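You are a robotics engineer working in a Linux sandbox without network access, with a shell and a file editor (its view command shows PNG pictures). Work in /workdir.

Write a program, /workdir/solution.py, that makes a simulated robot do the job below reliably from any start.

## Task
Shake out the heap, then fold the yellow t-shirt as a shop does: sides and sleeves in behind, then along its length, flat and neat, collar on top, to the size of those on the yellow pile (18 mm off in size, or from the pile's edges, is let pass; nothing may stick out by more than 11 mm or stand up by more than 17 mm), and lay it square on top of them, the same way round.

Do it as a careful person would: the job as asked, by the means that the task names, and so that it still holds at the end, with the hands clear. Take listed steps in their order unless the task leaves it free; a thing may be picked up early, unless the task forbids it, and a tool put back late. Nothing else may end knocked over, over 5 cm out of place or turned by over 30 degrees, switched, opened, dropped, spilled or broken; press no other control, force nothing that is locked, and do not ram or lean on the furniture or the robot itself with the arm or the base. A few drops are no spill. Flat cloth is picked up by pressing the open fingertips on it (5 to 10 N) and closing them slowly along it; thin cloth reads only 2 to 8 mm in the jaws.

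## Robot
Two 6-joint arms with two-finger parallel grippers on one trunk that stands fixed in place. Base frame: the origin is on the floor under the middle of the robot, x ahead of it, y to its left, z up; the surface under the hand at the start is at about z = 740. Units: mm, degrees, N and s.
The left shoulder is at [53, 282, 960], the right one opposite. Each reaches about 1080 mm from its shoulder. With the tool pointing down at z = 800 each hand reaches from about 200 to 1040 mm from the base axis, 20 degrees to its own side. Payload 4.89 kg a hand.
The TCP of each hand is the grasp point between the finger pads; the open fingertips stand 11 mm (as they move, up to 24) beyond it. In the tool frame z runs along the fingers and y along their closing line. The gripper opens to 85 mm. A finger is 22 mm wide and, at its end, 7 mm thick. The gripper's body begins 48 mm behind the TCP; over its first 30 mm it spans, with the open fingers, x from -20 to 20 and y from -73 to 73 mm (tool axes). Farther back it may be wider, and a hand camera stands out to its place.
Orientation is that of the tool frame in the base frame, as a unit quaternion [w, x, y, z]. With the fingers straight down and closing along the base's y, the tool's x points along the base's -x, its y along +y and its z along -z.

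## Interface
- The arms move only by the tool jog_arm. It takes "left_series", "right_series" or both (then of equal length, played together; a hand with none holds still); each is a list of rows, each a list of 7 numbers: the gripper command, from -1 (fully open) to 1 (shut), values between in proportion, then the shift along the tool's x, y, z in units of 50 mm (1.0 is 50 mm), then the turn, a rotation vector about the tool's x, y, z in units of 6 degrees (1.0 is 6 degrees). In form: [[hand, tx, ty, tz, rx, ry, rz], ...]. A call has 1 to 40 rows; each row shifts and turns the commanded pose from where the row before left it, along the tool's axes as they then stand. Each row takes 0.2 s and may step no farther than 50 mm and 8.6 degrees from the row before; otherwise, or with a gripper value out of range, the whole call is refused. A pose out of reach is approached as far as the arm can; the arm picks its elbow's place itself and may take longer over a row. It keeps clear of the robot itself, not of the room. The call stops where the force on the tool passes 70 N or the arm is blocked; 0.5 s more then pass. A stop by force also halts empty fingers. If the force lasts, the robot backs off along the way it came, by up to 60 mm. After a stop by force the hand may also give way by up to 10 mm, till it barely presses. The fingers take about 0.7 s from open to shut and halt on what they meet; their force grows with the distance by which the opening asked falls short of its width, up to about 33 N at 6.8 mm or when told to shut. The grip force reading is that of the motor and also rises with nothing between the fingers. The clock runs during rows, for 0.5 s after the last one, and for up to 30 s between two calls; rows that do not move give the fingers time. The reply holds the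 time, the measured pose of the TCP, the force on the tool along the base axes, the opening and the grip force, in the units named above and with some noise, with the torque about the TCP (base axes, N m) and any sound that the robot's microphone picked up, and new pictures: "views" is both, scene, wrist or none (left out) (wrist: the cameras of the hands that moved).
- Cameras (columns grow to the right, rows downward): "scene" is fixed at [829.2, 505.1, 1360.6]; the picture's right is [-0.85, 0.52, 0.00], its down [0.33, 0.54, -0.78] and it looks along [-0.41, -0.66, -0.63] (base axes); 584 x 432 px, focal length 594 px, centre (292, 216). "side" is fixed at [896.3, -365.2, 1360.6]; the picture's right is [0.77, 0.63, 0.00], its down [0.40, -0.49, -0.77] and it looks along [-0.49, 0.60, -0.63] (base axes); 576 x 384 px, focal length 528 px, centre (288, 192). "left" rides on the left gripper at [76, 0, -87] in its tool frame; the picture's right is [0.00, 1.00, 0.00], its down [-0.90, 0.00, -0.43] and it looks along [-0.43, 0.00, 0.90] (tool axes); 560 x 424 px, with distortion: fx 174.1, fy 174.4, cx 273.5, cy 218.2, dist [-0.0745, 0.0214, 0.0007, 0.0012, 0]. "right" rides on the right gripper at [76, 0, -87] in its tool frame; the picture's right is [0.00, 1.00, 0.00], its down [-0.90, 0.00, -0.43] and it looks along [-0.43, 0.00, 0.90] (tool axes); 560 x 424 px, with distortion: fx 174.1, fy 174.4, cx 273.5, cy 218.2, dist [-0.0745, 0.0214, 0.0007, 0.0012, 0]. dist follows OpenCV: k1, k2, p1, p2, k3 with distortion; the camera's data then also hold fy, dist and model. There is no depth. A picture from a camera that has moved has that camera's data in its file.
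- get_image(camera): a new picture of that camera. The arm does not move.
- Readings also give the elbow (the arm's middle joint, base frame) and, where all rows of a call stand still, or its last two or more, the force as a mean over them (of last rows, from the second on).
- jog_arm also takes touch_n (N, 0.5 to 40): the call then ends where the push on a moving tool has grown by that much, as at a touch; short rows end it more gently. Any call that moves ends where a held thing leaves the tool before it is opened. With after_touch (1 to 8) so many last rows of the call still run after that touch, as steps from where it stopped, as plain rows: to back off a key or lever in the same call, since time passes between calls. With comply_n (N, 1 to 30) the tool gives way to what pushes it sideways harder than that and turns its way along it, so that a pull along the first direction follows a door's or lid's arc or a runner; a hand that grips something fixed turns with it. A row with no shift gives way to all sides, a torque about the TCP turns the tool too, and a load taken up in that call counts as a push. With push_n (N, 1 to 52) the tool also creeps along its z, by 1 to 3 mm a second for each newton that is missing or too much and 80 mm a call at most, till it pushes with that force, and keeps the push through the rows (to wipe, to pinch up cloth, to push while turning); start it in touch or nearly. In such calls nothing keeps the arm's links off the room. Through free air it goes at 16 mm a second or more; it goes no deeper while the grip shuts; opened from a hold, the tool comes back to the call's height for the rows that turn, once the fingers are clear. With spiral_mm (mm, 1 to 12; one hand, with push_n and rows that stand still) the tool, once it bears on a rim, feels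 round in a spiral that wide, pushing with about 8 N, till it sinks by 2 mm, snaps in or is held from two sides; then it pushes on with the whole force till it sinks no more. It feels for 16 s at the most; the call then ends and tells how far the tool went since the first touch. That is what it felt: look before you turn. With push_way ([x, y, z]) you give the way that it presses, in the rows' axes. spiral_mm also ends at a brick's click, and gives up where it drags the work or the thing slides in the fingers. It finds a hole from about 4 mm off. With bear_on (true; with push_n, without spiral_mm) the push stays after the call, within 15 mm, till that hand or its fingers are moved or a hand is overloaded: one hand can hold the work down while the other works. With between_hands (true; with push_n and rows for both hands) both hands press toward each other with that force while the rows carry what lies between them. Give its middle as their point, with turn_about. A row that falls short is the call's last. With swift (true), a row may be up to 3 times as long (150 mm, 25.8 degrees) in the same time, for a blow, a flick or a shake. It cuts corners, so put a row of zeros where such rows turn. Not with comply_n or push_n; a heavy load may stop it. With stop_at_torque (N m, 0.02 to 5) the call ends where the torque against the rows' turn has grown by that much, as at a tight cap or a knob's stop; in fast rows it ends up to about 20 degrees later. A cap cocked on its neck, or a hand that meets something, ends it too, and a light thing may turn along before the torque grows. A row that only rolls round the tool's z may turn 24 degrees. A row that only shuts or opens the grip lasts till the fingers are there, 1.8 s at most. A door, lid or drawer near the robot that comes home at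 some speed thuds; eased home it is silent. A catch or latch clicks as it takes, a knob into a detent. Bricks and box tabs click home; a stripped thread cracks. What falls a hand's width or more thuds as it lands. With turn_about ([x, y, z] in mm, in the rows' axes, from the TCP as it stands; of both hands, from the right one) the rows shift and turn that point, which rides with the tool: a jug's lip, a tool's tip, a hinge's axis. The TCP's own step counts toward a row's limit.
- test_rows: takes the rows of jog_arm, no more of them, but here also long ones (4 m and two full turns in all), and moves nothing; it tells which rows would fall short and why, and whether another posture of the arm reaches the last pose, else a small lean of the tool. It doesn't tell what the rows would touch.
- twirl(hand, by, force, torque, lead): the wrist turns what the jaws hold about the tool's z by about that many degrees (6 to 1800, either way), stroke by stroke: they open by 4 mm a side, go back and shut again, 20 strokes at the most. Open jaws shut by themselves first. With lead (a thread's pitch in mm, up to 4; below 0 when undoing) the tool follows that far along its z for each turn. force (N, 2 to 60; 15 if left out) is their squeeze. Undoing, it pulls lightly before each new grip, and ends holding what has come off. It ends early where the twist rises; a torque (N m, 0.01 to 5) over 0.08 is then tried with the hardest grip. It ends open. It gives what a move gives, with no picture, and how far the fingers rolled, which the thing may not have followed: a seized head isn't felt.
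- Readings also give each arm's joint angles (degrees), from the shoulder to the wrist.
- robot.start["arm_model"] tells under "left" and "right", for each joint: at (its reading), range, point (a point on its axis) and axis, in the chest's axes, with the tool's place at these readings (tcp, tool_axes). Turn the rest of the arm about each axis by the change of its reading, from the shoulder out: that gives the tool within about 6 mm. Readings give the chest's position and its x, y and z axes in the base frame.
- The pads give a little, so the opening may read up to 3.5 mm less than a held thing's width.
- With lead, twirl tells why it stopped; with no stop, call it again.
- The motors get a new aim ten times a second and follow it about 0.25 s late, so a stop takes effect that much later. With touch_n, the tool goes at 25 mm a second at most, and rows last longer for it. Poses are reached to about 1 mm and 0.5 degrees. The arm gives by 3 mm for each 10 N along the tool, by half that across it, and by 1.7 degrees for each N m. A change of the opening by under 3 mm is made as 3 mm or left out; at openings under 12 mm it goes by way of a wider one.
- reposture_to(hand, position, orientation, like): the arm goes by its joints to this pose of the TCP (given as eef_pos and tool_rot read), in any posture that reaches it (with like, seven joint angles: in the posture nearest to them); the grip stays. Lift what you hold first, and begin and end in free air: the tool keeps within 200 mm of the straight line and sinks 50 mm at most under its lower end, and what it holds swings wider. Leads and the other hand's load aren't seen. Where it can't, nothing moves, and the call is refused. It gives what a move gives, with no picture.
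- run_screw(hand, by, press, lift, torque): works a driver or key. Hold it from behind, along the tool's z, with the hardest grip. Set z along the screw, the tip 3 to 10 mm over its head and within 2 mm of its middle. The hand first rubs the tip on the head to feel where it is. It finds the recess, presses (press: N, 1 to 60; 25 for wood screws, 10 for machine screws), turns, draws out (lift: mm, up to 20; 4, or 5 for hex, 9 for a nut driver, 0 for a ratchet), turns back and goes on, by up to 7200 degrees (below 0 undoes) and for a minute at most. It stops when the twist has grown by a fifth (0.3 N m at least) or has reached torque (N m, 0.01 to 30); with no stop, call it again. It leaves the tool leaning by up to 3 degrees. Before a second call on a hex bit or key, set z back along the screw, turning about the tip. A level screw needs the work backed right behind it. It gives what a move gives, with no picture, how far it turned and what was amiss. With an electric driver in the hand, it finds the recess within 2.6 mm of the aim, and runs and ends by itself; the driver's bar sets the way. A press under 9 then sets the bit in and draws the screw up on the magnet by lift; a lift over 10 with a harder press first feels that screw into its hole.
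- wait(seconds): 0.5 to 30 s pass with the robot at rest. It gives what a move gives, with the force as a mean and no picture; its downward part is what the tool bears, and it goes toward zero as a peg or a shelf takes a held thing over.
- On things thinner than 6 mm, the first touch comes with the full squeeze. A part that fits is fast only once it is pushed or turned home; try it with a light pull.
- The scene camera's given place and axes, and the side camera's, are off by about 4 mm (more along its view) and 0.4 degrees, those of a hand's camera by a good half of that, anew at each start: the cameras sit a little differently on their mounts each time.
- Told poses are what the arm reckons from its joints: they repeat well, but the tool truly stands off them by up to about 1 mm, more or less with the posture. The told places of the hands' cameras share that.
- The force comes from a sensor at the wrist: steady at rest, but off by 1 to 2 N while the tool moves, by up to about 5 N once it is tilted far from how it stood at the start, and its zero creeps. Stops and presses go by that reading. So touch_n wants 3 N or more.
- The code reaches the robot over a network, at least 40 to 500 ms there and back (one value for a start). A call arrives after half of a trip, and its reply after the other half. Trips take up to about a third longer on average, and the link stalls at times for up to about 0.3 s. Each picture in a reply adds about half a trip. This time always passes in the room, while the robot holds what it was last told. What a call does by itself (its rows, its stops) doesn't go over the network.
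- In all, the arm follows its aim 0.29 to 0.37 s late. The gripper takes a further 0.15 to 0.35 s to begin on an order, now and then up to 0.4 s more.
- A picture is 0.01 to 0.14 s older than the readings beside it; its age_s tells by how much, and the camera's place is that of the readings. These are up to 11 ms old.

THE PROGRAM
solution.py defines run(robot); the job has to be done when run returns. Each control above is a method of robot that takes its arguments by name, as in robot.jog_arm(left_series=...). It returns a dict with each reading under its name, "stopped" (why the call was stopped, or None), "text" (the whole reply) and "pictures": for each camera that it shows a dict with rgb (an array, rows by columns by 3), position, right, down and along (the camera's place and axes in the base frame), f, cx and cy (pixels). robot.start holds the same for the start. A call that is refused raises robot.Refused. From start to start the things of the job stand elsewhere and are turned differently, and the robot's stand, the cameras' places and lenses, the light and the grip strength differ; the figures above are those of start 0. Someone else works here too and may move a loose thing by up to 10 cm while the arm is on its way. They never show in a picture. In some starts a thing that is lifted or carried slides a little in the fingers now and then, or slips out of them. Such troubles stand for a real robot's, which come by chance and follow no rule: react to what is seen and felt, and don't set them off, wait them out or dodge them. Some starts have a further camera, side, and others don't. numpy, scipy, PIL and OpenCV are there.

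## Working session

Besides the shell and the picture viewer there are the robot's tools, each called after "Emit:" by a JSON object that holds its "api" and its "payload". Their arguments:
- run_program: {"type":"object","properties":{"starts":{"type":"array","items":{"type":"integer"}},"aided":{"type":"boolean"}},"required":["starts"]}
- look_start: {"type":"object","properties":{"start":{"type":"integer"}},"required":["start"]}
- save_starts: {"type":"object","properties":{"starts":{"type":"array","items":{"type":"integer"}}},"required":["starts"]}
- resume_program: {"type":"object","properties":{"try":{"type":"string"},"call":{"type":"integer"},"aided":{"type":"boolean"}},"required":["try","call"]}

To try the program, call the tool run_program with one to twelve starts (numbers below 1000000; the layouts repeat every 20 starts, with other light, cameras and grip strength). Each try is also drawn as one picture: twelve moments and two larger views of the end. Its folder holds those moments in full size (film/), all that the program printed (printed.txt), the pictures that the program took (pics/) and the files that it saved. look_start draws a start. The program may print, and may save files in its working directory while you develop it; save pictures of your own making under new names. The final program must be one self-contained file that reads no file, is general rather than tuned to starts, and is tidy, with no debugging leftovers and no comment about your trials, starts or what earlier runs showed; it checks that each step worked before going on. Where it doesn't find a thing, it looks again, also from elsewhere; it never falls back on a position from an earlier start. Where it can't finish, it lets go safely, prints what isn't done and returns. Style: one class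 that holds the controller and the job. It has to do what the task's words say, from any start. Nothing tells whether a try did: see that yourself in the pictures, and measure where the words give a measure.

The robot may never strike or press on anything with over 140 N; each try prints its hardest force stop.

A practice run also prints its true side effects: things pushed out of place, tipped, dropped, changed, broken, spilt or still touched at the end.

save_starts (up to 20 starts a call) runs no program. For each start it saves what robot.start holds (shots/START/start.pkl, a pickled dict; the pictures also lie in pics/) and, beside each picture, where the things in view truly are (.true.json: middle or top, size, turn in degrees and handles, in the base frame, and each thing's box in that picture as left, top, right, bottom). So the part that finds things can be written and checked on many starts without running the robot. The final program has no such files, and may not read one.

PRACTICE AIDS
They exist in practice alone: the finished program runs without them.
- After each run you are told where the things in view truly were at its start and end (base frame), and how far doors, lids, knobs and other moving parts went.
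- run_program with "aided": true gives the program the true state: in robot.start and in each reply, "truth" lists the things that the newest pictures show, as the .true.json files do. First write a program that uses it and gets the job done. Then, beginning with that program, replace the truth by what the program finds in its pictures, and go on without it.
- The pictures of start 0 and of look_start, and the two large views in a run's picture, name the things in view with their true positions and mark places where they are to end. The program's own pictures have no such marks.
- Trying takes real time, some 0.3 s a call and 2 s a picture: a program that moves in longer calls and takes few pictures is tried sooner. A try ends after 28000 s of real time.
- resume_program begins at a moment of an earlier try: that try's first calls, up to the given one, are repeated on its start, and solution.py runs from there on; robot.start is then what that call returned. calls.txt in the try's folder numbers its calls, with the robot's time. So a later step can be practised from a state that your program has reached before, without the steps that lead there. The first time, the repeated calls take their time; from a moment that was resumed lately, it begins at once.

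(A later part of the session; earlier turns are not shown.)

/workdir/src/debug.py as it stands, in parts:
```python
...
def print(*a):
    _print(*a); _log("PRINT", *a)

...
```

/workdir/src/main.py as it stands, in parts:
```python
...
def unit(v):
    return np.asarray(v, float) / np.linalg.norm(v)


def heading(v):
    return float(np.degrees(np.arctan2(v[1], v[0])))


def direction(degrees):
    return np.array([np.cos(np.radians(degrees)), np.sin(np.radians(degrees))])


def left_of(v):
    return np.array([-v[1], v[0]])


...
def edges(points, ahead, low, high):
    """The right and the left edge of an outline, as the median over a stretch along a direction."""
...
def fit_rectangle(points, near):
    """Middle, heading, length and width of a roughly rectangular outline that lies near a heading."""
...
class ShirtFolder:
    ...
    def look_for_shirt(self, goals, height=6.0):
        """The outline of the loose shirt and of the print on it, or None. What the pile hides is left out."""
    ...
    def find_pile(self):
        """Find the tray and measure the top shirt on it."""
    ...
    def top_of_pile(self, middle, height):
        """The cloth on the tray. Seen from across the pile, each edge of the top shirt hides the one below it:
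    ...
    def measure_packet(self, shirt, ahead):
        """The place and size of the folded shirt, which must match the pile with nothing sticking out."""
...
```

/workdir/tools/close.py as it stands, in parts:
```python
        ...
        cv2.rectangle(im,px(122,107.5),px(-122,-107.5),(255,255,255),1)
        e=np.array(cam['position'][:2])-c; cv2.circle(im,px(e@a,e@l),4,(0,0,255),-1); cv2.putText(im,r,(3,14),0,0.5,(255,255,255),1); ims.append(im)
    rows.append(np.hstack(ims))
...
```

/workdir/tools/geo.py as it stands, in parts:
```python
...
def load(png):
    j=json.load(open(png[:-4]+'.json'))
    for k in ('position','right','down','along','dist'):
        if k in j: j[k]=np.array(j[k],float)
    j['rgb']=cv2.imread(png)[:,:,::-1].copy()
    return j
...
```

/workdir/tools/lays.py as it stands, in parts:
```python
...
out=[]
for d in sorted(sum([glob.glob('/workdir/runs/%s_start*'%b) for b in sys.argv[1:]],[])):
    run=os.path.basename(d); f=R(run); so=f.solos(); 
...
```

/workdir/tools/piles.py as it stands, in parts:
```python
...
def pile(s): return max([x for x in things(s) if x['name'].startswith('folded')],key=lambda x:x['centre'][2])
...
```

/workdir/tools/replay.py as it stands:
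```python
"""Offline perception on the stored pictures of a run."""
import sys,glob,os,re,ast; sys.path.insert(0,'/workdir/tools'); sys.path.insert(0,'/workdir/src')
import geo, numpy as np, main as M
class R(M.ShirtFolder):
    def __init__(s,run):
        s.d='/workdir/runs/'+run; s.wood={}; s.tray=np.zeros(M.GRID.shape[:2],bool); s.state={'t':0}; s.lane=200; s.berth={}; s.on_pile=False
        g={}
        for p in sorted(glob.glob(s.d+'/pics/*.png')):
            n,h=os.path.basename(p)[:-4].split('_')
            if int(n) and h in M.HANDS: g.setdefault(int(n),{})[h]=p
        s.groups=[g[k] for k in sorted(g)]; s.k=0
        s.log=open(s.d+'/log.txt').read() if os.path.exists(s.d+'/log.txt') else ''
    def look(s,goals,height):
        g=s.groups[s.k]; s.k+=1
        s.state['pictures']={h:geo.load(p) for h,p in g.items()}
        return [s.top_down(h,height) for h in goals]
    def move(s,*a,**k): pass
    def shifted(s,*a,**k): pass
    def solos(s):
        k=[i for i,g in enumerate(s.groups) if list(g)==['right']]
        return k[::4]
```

View /workdir/tmp/p1.png

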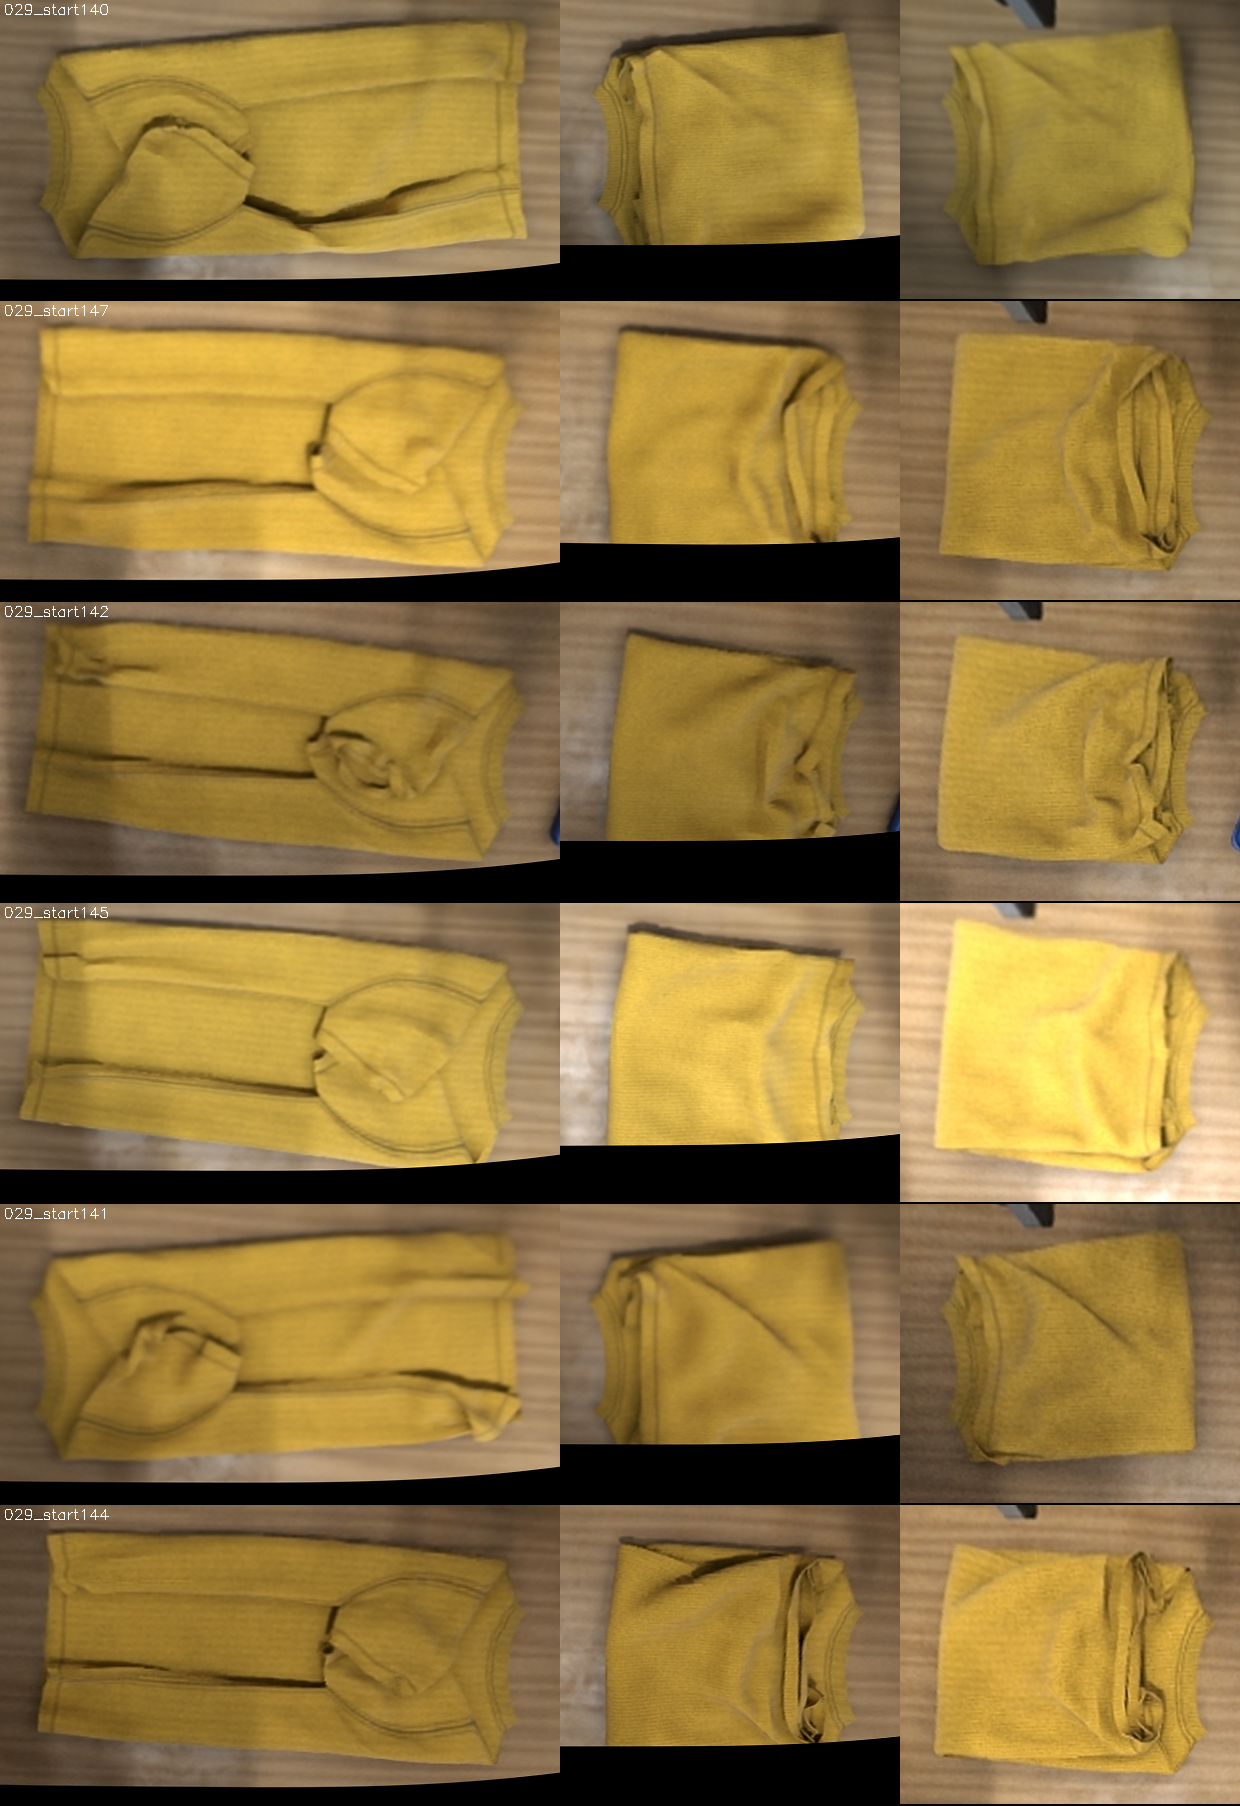

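View /workdir/tmp/c2.png

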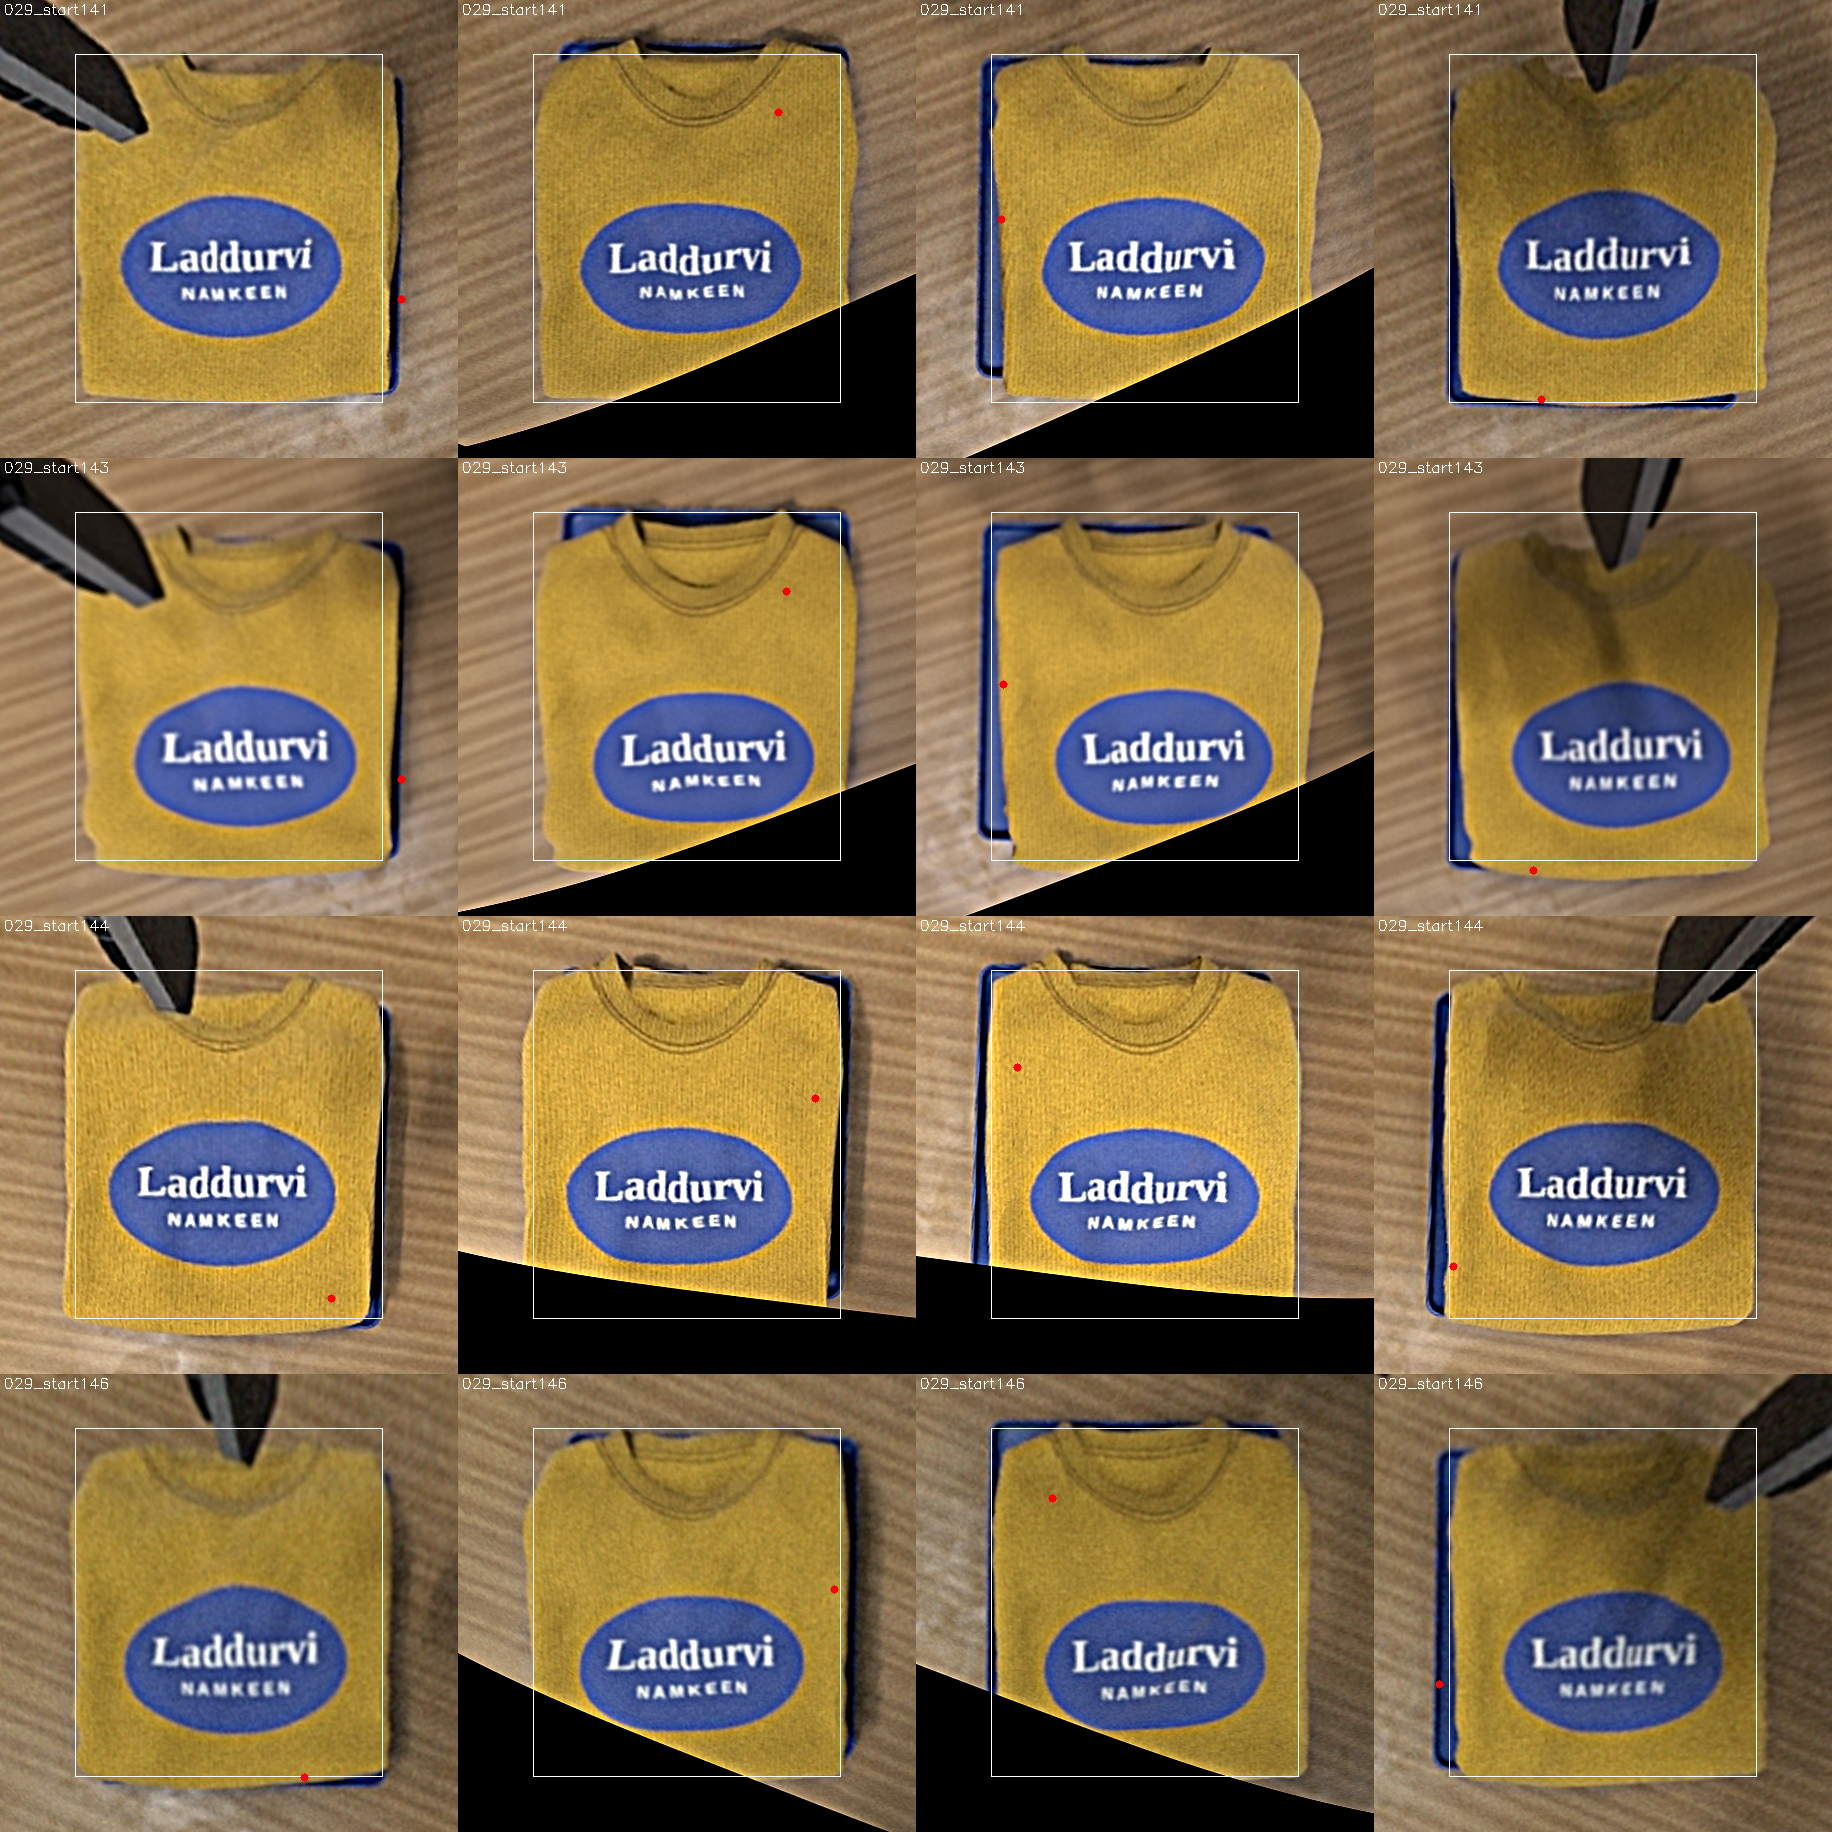

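View /workdir/tmp/c3.png

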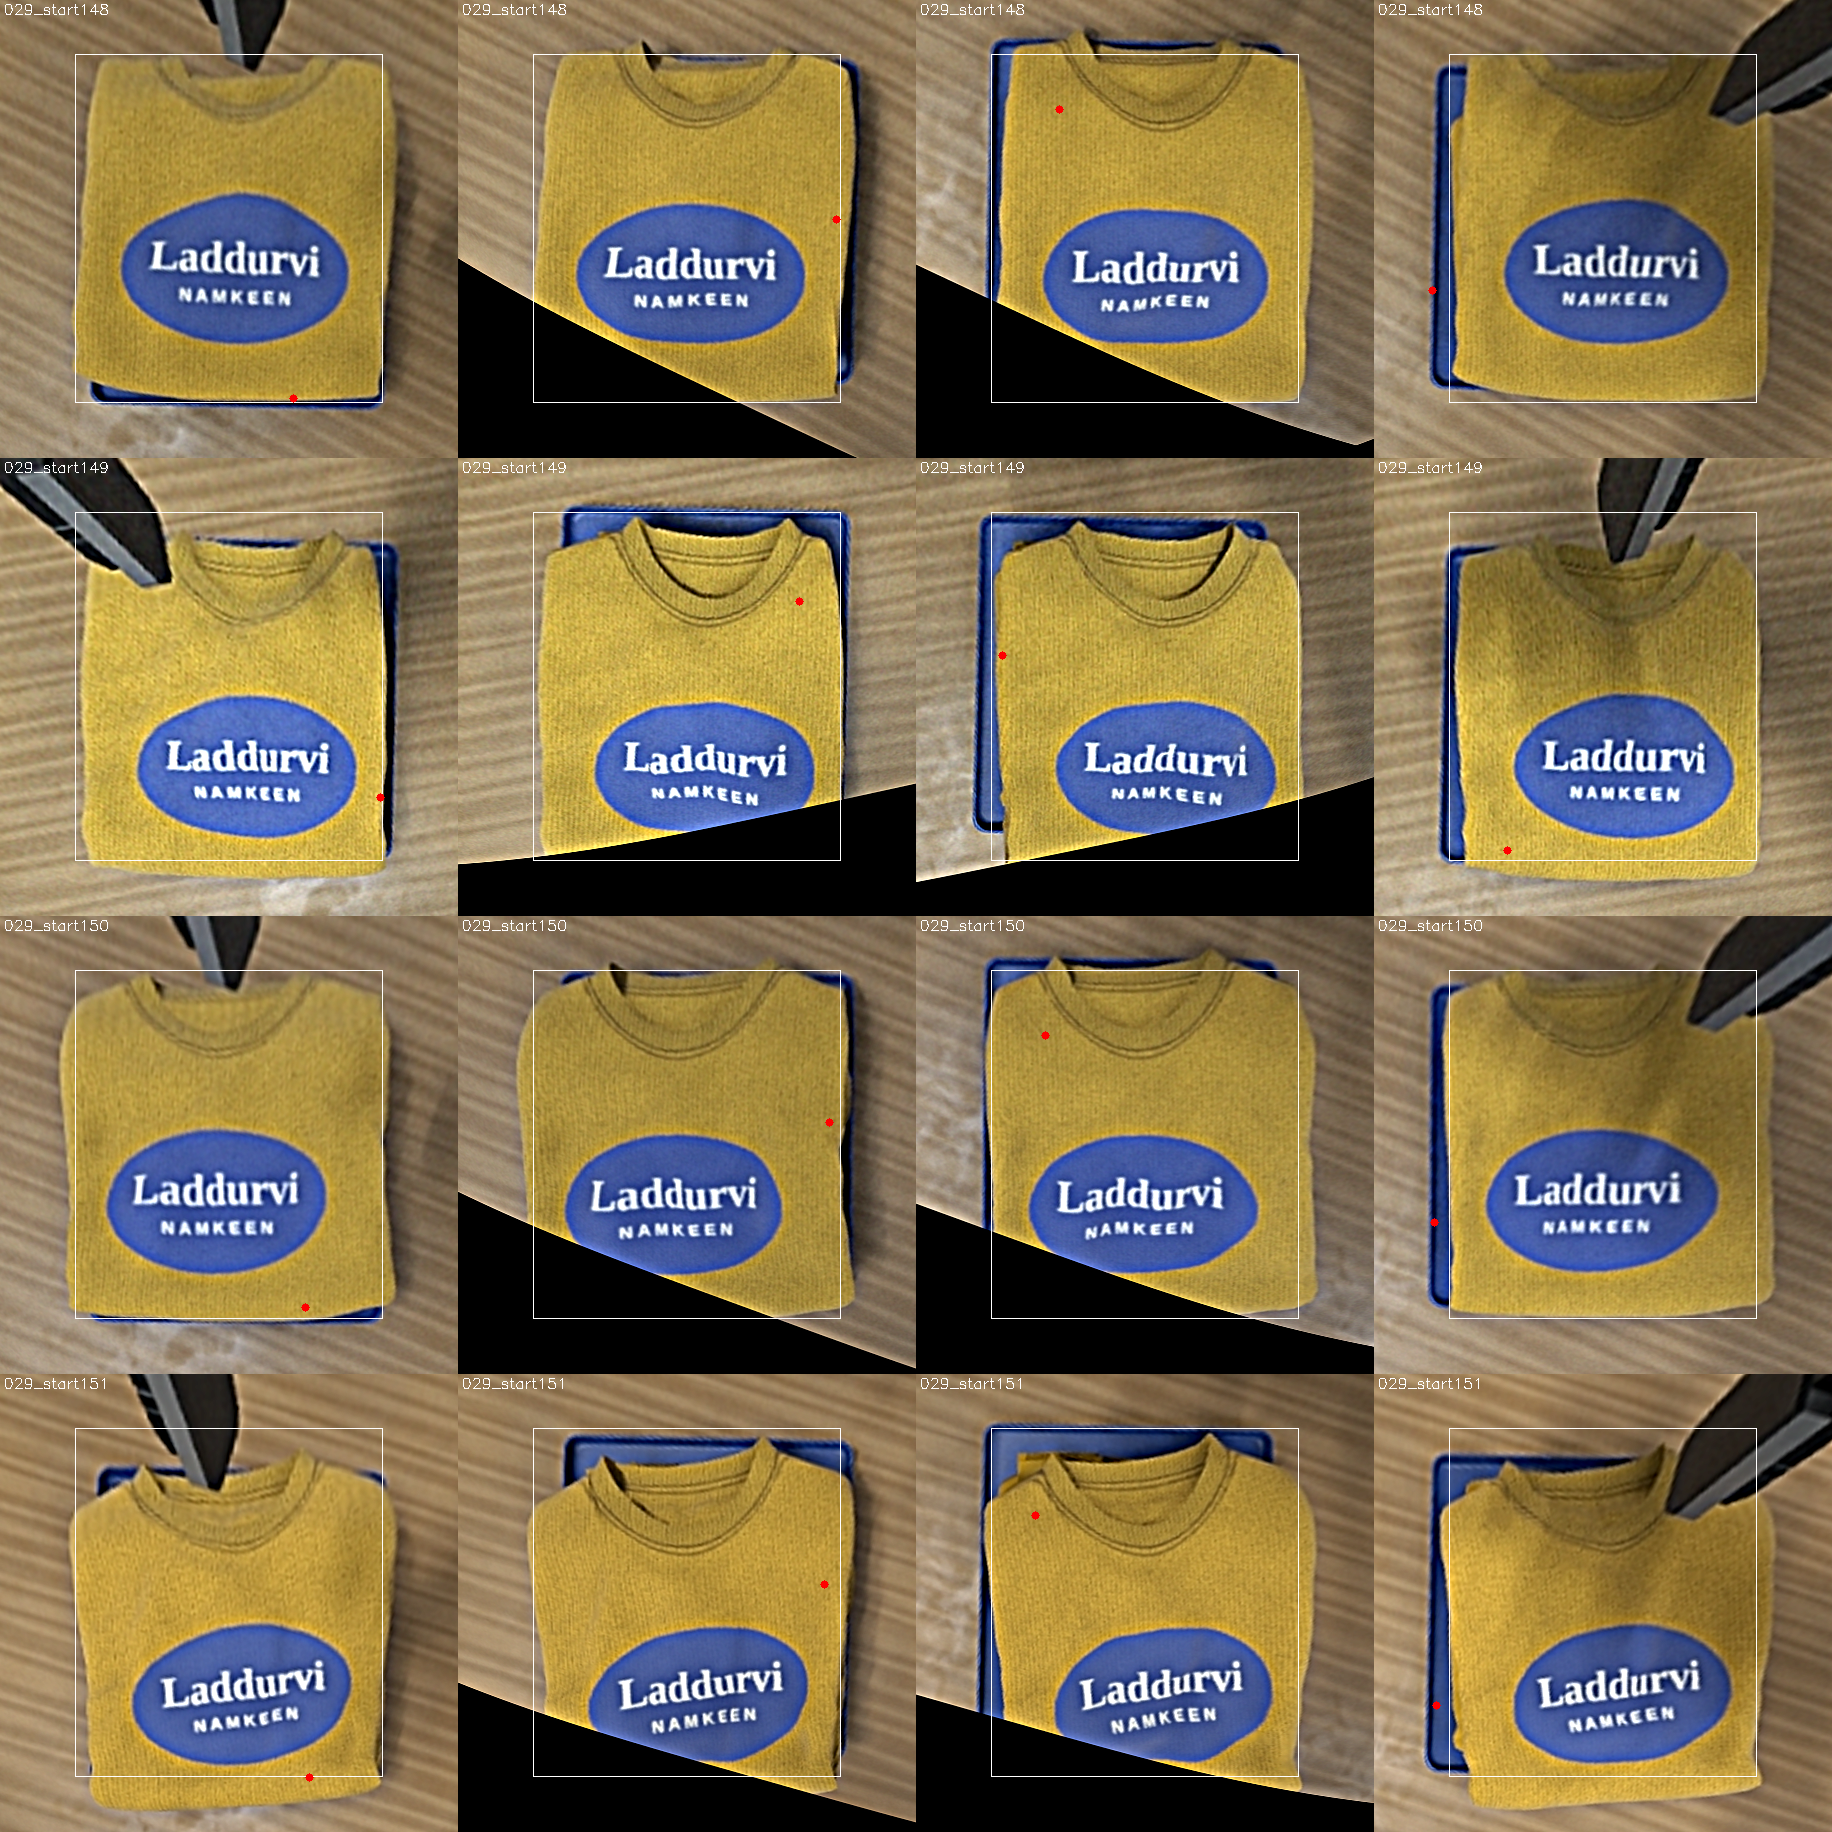

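```bash
cd /workdir && cat > tools/hems.py <<'EOF'
import sys,re,ast,glob,numpy as np
sys.path.insert(0,'/workdir/src')
from main import direction,left_of
for d in sorted(sum([glob.glob('runs/%s_start*'%b) for b in sys.argv[1:]],[])):
    log=open(d+'/log.txt').read()
    if '< fault_on_pile' not in log: continue
    P=ast.literal_eval(re.findall(r"PILE (\{.*\})",log)[0])
    end=log.index('< fault_on_pile'); E=ast.literal_eval(re.findall(r"< fault_on_pile .*? (\{.*\})",log)[0]); log=log[:end]
    L=[ast.literal_eval(x) for x in re.findall(r"< look_at_folded .*?\} (\{'own.*\})",log)]
    pk=ast.literal_eval(re.findall(r"< measure_packet (\{.*?\})",log)[-1])
    a=direction(pk['turn']); A=np.array([a,left_of(a)]).T
    rel=lambda T,c,A:((np.array(T['own_corners'][:2])[:,:2]-c)@A).round().astype(int).tolist()
    t=direction(P['yaw']+90); B=np.array([t,left_of(t)]).T
    pin=re.findall(r"< pinch True w ([\d.]+) ([\d.]+)",log)
    print(d[5:].ljust(13),'t%4.0f'%pk['turn'],'strip',[x[1] for x in rel(L[-2],pk['middle'],A)],'packet',rel(L[-1],pk['middle'],A),'z',[c[2]-740 for c in L[-1]['own_corners'][:2]],'pile',rel(E,P['centre'][:2],B),'w',pin[-2],pin[-1])
EOF
python tools/hems.py 026 027 028; cat > tools/h29.py <<'EOF'
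import numpy as np
D={140:([547,-255],[501,-429],[450,-319],-102),141:([571,-273],[492,-408],[462,-292],-114),142:([711,-188],[647,-321],[605,-212],-109),143:([704,-245],[623,-389],[584,-292],-110),144:([632,-348],[638,-462],[563,-413],-83),145:([615,-223],[620,-351],[534,-290],-80),146:([621,-217],[664,-357],[562,-319],-69),147:([600,-233],[551,-416],[487,-304],-105),148:([623,-273],[652,-374],[558,-364],-64),149:([612,-281],[568,-399],[509,-320],-101),150:([654,-223],[696,-384],[587,-333],-70),151:([490,-263],[528,-392],[428,-339],-74)}
for k,(a,b,c,y) in D.items():
    t=np.radians(y+90); A=np.array([[np.cos(t),-np.sin(t)],[np.sin(t),np.cos(t)]]); print(k,((np.array([a,b])-c)@A).round().tolist())
EOF
python tools/h29.py
```

```text
026_start82   t  91 strip [37, -32] packet [[-114, 53], [-116, -28]] z [7.0, 9.0] pile [[80, 65], [89, -61]] w ('6.8', '4.7') ('8.3', '7.6')
026_start83   t  89 strip [39, -54] packet [[-111, 31], [-96, -44]] z [6.0, 29.0] pile [[91, 55], [78, -91]] w ('5.9', '4.4') ('7.7', '7.7')
026_start84   t  86 strip [53, -43] packet [[-95, 41], [-103, -48]] z [27.0, 23.0] pile [[65, 47], [79, -57]] w ('6.8', '6.8') ('9.2', '7.6')
140 [[82.0, 83.0], [73.0, -97.0]]
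141 [[92.0, 62.0], [75.0, -94.0]]
142 [[92.0, 57.0], [75.0, -89.0]]
143 [[97.0, 85.0], [70.0, -78.0]]
144 [[76.0, 56.0], [68.0, -58.0]]
145 [[91.0, 52.0], [74.0, -75.0]]
146 [[92.0, 74.0], [82.0, -72.0]]
147 [[91.0, 98.0], [91.0, -92.0]]
148 [[98.0, 53.0], [80.0, -50.0]]
149 [[94.0, 58.0], [73.0, -66.0]]
150 [[101.0, 80.0], [85.0, -85.0]]
151 [[81.0, 56.0], [82.0, -79.0]]Traceback (most recent call last):
  File "/workdir/tools/hems.py", line 7, in <module>
    P=ast.literal_eval(re.findall(r"PILE (\{.*\})",log)[0])
                       ~~~~~~~~~~~~~~~~~~~~~~~~~~~~~~~~^^^
IndexError: list index out of range
```

```bash
cd /workdir && sed -i "s/    if '< fault_on_pile' not in log: continue/    if '< fault_on_pile' not in log or 'PILE {' not in log: continue/" tools/hems.py && python tools/hems.py 026 027 028
```

```text
026_start82   t  91 strip [37, -32] packet [[-114, 53], [-116, -28]] z [7.0, 9.0] pile [[80, 65], [89, -61]] w ('6.8', '4.7') ('8.3', '7.6')
026_start83   t  89 strip [39, -54] packet [[-111, 31], [-96, -44]] z [6.0, 29.0] pile [[91, 55], [78, -91]] w ('5.9', '4.4') ('7.7', '7.7')
026_start84   t  86 strip [53, -43] packet [[-95, 41], [-103, -48]] z [27.0, 23.0] pile [[65, 47], [79, -57]] w ('6.8', '6.8') ('9.2', '7.6')
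026_start89   t  89 strip [54, -36] packet [[-107, 44], [-102, -38]] z [20.0, 14.0] pile [[86, 62], [73, -48]] w ('4.8', '6.8') ('8.1', '7.5')
026_start90   t  88 strip [62, -58] packet [[-100, 55], [-78, -73]] z [11.0, 28.0] pile [[69, 49], [63, -67]] w ('6.7', '5.9') ('8.4', '8.1')
026_start93   t  88 strip [28, -36] packet [[-102, 52], [-102, -27]] z [7.0, 13.0] pile [[59, 69], [66, -50]] w ('6.8', '3.4') ('7.6', '8.0')
026_start95   t  89 strip [67, -31] packet [[-114, 52], [-108, -39]] z [7.0, 12.0] pile [[67, 77], [69, -57]] w ('5.9', '5.1') ('8.2', '6.6')
026_start96   t  86 strip [51, -27] packet [[-107, 25], [-105, -40]] z [5.0, 12.0] pile [[94, 43], [58, -42]] w ('4.0', '5.2') ('8.0', '7.2')
026_start98   t -87 strip [19, -40] packet [[-97, 21], [-116, -23]] z [22.0, 12.0] pile [[75, 23], [93, -47]] w ('5.1', '3.2') ('7.2', '8.0')
026_start99   t  88 strip [21, -58] packet [[-100, 52], [-105, -30]] z [11.0, 15.0] pile [[64, 70], [69, -49]] w ('6.0', '4.8') ('8.8', '6.8')
027_start100  t  86 strip [63, -47] packet [[-96, 31], [-93, -69]] z [10.0, 29.0] pile [[67, 38], [62, -66]] w ('7.7', '4.0') ('10.9', '7.2')
027_start101  t  85 strip [63, -49] packet [[-109, 49], [-106, -72]] z [17.0, 10.0] pile [[96, 55], [65, -74]] w ('6.4', '6.7') ('9.6', '7.0')
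027_start102  t  85 strip [36, -28] packet [[-102, 47], [-105, -20]] z [7.0, 10.0] pile [[69, 72], [66, -56]] w ('6.8', '4.4') ('7.2', '8.0')
027_start105  t -88 strip [51, -60] packet [[-109, 54], [-96, -64]] z [11.0, 13.0] pile [[85, 72], [60, -101]] w ('5.3', '5.3') ('6.9', '6.9')
027_start106  t -88 strip [47, -66] packet [[-97, 49], [-103, -51]] z [21.0, 13.0] pile [[74, 71], [71, -72]] w ('4.4', '5.2') ('6.8', '7.2')
027_start107  t  88 strip [58, -37] packet [[-112, 54], [-88, -44]] z [10.0, 20.0] pile [[73, 79], [61, -74]] w ('3.6', '6.1') ('7.2', '7.2')
027_start111  t  85 strip [61, -33] packet [[-106, 42], [-89, -45]] z [12.0, 16.0] pile [[71, 53], [61, -95]] w ('3.6', '6.9') ('7.1', '7.6')
027_start113  t  87 strip [69, -29] packet [[-119, 47], [-95, -65]] z [8.0, 16.0] pile [[85, 72], [47, -54]] w ('6.7', '4.1') ('7.7', '7.2')
027_start117  t  84 strip [64, -33] packet [[-115, 43], [-101, -36]] z [14.0, 11.0] pile [[95, 70], [66, -50]] w ('6.0', '6.4') ('8.0', '7.6')
028_start123  t -85 strip [39, -48] packet [[-106, 30], [-90, -64]] z [16.0, 22.0] pile [[87, 39], [83, -62]] w ('5.6', '5.2') ('7.3', '7.3')
028_start124  t  89 strip [58, -43] packet [[-102, 53], [-105, -50]] z [19.0, 18.0] pile [[77, 72], [95, -72]] w ('6.8', '7.2') ('8.5', '7.5')
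028_start128  t  88 strip [46, -35] packet [[-117, 36], [-106, -47]] z [15.0, 6.0] pile [[96, 81], [85, -52]] w ('6.5', '6.5') ('7.5', '7.5')
028_start130  t -87 strip [29, -76] packet [[-117, 28], [-102, -80]] z [16.0, 20.0] pile [[97, 69], [69, -77]] w ('6.7', '4.1') ('7.5', '8.4')
028_start131  t -85 strip [38, -60] packet [[-93, 39], [-104, -60]] z [12.0, 10.0] pile [[78, 55], [75, -86]] w ('3.6', '4.0') ('7.2', '6.8')
028_start134  t  93 strip [24, -69] packet [[-106, 51], [-108, -48]] z [12.0, 21.0] pile [[74, 79], [81, -53]] w ('6.8', '4.8') ('7.7', '7.1')
028_start135  t  87 strip [84, -19] packet [[-118, 50], [-98, -53]] z [15.0, 10.0] pile [[89, 74], [66, -88]] w ('6.4', '5.6') ('7.5', '6.4')
028_start136  t  88 strip [62, -37] packet [[-110, 48], [-101, -69]] z [12.0, 19.0] pile [[62, 65], [61, -64]] w ('3.1', '4.3') ('7.6', '7.9')
028_start138  t  87 strip [56, -35] packet [[-106, 44], [-103, -48]] z [8.0, 18.0] pile [[79, 91], [76, -46]] w ('4.3', '4.0') ('7.9', '6.5')
028_start139  t -83 strip [26, -83] packet [[-100, 38], [-103, -64]] z [20.0, 11.0] pile [[82, 52], [78, -52]] w ('4.5', '4.5') ('8.5', '8.8')
```

```bash
cd /workdir && cat > tools/hang.py <<'EOF'
import sys,re,glob,os,cv2,numpy as np
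ims=[]
for d in sorted(glob.glob('runs/02[3-8]_start*')):
    if not os.path.exists(d+'/log.txt'): continue
    log=open(d+'/log.txt').read()
    for m in re.finditer(r"< measure_packet.*?\[t=(\d+) c\d+\] < pinch True",log,re.S):
        t=int(m.group(1))
        for f in glob.glob(d+'/film/*s.png'):
            s=int(re.findall(r"_(\d+)s",f)[-1])
            if 2<=s-t<=12:
                im=cv2.resize(cv2.imread(f),(520,385)); cv2.putText(im,'%s +%d'%(d[5:],s-t),(3,14),0,0.5,(255,255,255),1); ims.append(im)
print(len(ims)); ims=ims[-12:]; ims+=[ims[0]*0]*(-len(ims)%3)
cv2.imwrite('tmp/hang.png',np.vstack([np.hstack(ims[i:i+3]) for i in range(0,len(ims),3)]))
EOF
python tools/hang.py
```

```text
2
```

View /workdir/tmp/hang.png

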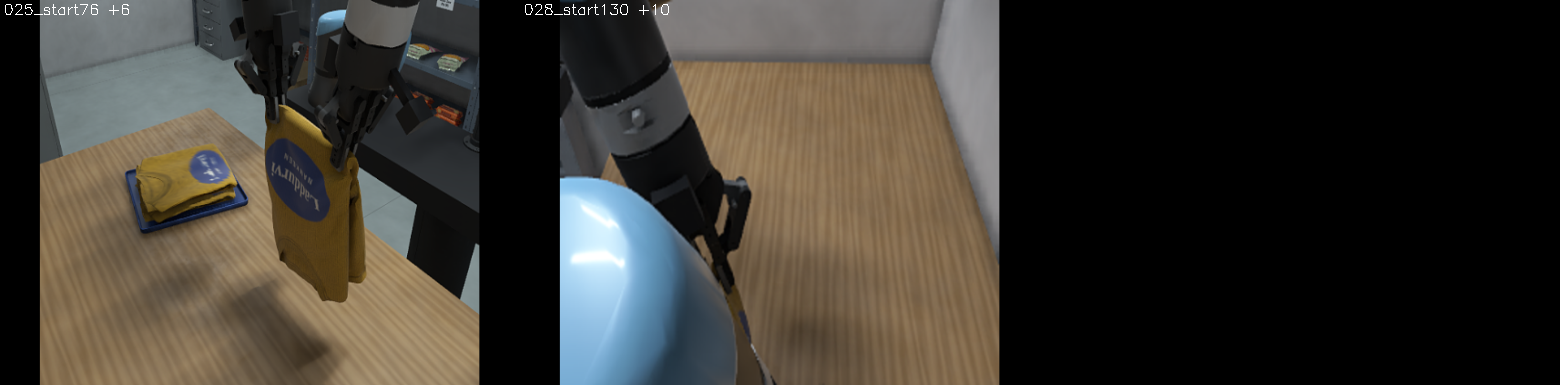

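```bash
cd /workdir && cat > tools/prof.py <<'EOF'
"""Width profile of the strip on the table and of the shirt on the pile."""
from replay import *
S=[];Pp=[];Fw=[]
for d in sorted(sum([glob.glob('/workdir/runs/%s_start*'%b) for b in sys.argv[1:]],[])):
    run=os.path.basename(d); f=R(run); so=f.solos()
    try: f.find_pile()
    except Exception as e: continue
    for k,k2 in zip(so[1:],so[2:]):
        z=lambda k: geo.load(f.groups[k]['right'])['position'][2]>740+M.PILE+152+24+87+8
        if z(k) or not z(k2) or k2-k>8: continue
        try:
            f.k=k-2; strip=f.look_for_shirt({h:0 for h in M.HANDS},12.0); f.find_pile(); p=f.pile
            packet=f.look_for_shirt({h:0 for h in M.HANDS},12.0)
            up=M.unit(packet.points.mean(0)-strip.points.mean(0)); r=M.fit_rectangle(strip.points,M.heading(-up)); a=M.direction(r.turn)
            c=np.percentile(strip.points@a,0.1)
            w=np.array([np.ptp(M.edges(strip.points,a,c+s-10,c+s+10)) for s in (50,100,160,240,330,400,445)])
            pk=M.fit_rectangle(packet.points,r.turn); b=M.direction(pk.turn); e=pk.middle@b
            wp=np.array([np.ptp(M.edges(packet.points,b,e+s-8,e+s+8)) for s in (-70,-30,30,95)])
            f.k=k2; t=f.top_of_pile(p.middle,M.PILE+21); q=M.fit_rectangle(t.outline,p.turn); b=M.direction(q.turn); e=q.middle@b
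            wq=np.array([np.ptp(M.edges(t.outline,b,e+s-8,e+s+8)) for s in (70,30,-30,-95)])
            print(run.ljust(13),'strip',w.round(),'packet',wp.round(),'L%.0f'%pk.length,'pile',wq.round(),'L%.0f'%q.length,'pileW %.0f'%p.width); S.append(np.r_[w,wp,wq,pk.length,q.length])
        except Exception as e: print(run,repr(e))
print(np.mean(S,0).round()); print(np.std(S,0).round(1))
EOF
cd tools && python prof.py 027 028 029
```

```text
027_start100  strip [212. 218. 213. 211. 211. 196. 194.] packet [209. 218. 221. 205.] L231 pile [208. 213. 211. 205.] L241 pileW 209
027_start101  strip [210. 214. 212. 209. 210. 204. 202.] packet [212. 213. 217. 208.] L231 pile [210. 216. 216. 204.] L226 pileW 208
027_start102  strip [205. 208. 206. 206. 199. 194. 187.] packet [204. 207. 212. 212.] L238 pile [200. 208. 205. 203.] L234 pileW 207
027_start105  strip [210. 214. 212. 216. 216. 212. 209.] packet [218. 218. 218. 222.] L244 pile [224. 227. 220. 212.] L242 pileW 213
027_start106  strip [198. 200. 204. 206. 207. 210. 211.] packet [212. 208. 210. 208.] L247 pile [218. 226. 214. 202.] L250 pileW 213
027_start107  strip [193. 202. 205. 209. 213. 210. 208.] packet [205. 210. 214. 216.] L240 pile [215. 218. 212. 204.] L236 pileW 209
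027_start111  strip [204. 206. 205. 209. 204. 201. 200.] packet [205. 207. 204. 207.] L239 pile [198. 208. 207. 203.] L239 pileW 209
027_start113  strip [202. 204. 204. 208. 205. 197. 194.] packet [218. 211. 221. 212.] L240 pile [208. 211. 212. 210.] L242 pileW 211
027_start114  strip [212. 219. 218. 218. 216. 206. 202.] packet [214. 220. 226. 214.] L240 pile [212. 217. 220. 213.] L241 pileW 210
027_start117  strip [212. 212. 211. 217. 209. 203. 202.] packet [213. 212. 213. 217.] L237 pile [218. 220. 216. 210.] L240 pileW 211
028_start123  strip [198. 200. 202. 208. 211. 199. 192.] packet [202. 208. 208. 207.] L239 pile [204. 211. 211. 203.] L241 pileW 210
028_start124  strip [211. 212. 215. 212. 216. 208. 210.] packet [214. 216. 214. 212.] L239 pile [213. 218. 217. 210.] L240 pileW 210
028_start128  strip [207. 210. 210. 212. 207. 198. 192.] packet [208. 210. 212. 216.] L234 pile [208. 214. 212. 209.] L233 pileW 208
028_start130  strip [204. 206. 208. 212. 208. 208. 183.] packet [208. 220. 220. 212.] L239 pile [216. 220. 211. 201.] L239 pileW 211
028_start131  strip [212. 214. 215. 220. 217. 211. 211.] packet [214. 221. 217. 217.] L241 pile [227. 229. 223. 213.] L249 pileW 214
028_start131  strip [206. 209. 208. 208. 209. 204. 200.] packet [212. 217. 216. 216.] L232 pile [212. 213. 212. 208.] L244 pileW 214
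028_start134  strip [190. 196. 196. 199. 198. 192. 189.] packet [200. 204. 210. 212.] L240 pile [209. 209. 205. 201.] L239 pileW 209
028_start135  strip [204. 206. 204. 204. 206. 201. 200.] packet [216. 216. 221. 223.] L240 pile [224. 224. 218. 212.] L241 pileW 212
028_start136  strip [208. 212. 211. 212. 208. 208. 204.] packet [209. 212. 211. 212.] L240 pile [195. 205. 209. 211.] L242 pileW 209
028_start138  strip [200. 205. 206. 203. 204. 198. 194.] packet [204. 204. 208. 208.] L237 pile [207. 214. 209. 203.] L241 pileW 209
028_start139  strip [201. 204. 205. 210. 209. 198. 201.] packet [208. 213. 215. 217.] L240 pile [204. 208. 211. 209.] L242 pileW 210
029_start140  strip [200. 203. 206. 212. 217. 212. 209.] packet [216. 217. 219. 223.] L242 pile [218. 227. 225. 220.] L249 pileW 208
029_start141  strip [200. 201. 202. 207. 209. 199. 187.] packet [207. 208. 210. 215.] L241 pile [218. 219. 214. 209.] L228 pileW 209
029_start142  strip [192. 197. 197. 202. 200. 192. 184.] packet [199. 200. 214. 215.] L237 pile [211. 212. 209. 207.] L238 pileW 210
029_start143  strip [204. 206. 204. 204. 206. 204. 196.] packet [210. 205. 210. 212.] L239 pile [210. 213. 211. 201.] L230 pileW 208
029_start143  strip [207. 211. 209. 204. 206. 198. 193.] packet [210. 207. 212. 207.] L235 pile [217. 219. 213. 203.] L231 pileW 207
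029_start144  strip [201. 204. 204. 205. 200. 196. 193.] packet [215. 215. 213. 209.] L246 pile [210. 214. 212. 208.] L245 pileW 211
029_start145  strip [216. 219. 214. 214. 210. 204. 202.] packet [218. 223. 219. 221.] L239 pile [222. 224. 220. 213.] L238 pileW 214
029_start146  strip [208. 213. 210. 213. 208. 205. 200.] packet [212. 212. 213. 216.] L235 pile [216. 217. 215. 211.] L233 pileW 212
029_start147  strip [211. 212. 209. 212. 214. 208. 206.] packet [221. 224. 225. 223.] L241 pile [234. 232. 224. 216.] L239 pileW 210
029_start148  strip [200. 207. 205. 208. 206. 202. 200.] packet [206. 208. 206. 204.] L241 pile [209. 212. 213. 210.] L234 pileW 212
029_start149  strip [201. 207. 207. 209. 213. 211. 209.] packet [212. 218. 220. 218.] L234 pile [224. 221. 215. 206.] L239 pileW 207
029_start149  strip [200. 205. 206. 208. 209. 208. 206.] packet [207. 205. 206. 208.] L235 pile [201. 204. 205. 199.] L230 pileW 207
029_start150  strip [212. 214. 213. 214. 210. 205. 200.] packet [216. 219. 216. 220.] L235 pile [222. 223. 223. 221.] L232 pileW 211
029_start151  strip [208. 211. 211. 213. 208. 203. 199.] packet [209. 211. 211. 212.] L234 pile [222. 220. 215. 206.] L235 pileW 209
029_start151  strip [206. 207. 199. 198. 206. 199. 197.] packet [208. 210. 209. 210.] L230 pile [221. 218. 209. 199.] L237 pileW 209
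[205. 208. 207. 209. 209. 203. 199. 210. 212. 214. 214. 213. 217. 214.
 208. 238. 238.]
[6.1 5.7 5.  5.  4.8 5.7 7.7 5.2 5.8 5.2 5.1 8.6 6.8 5.1 5.4 3.9 5.7]
```

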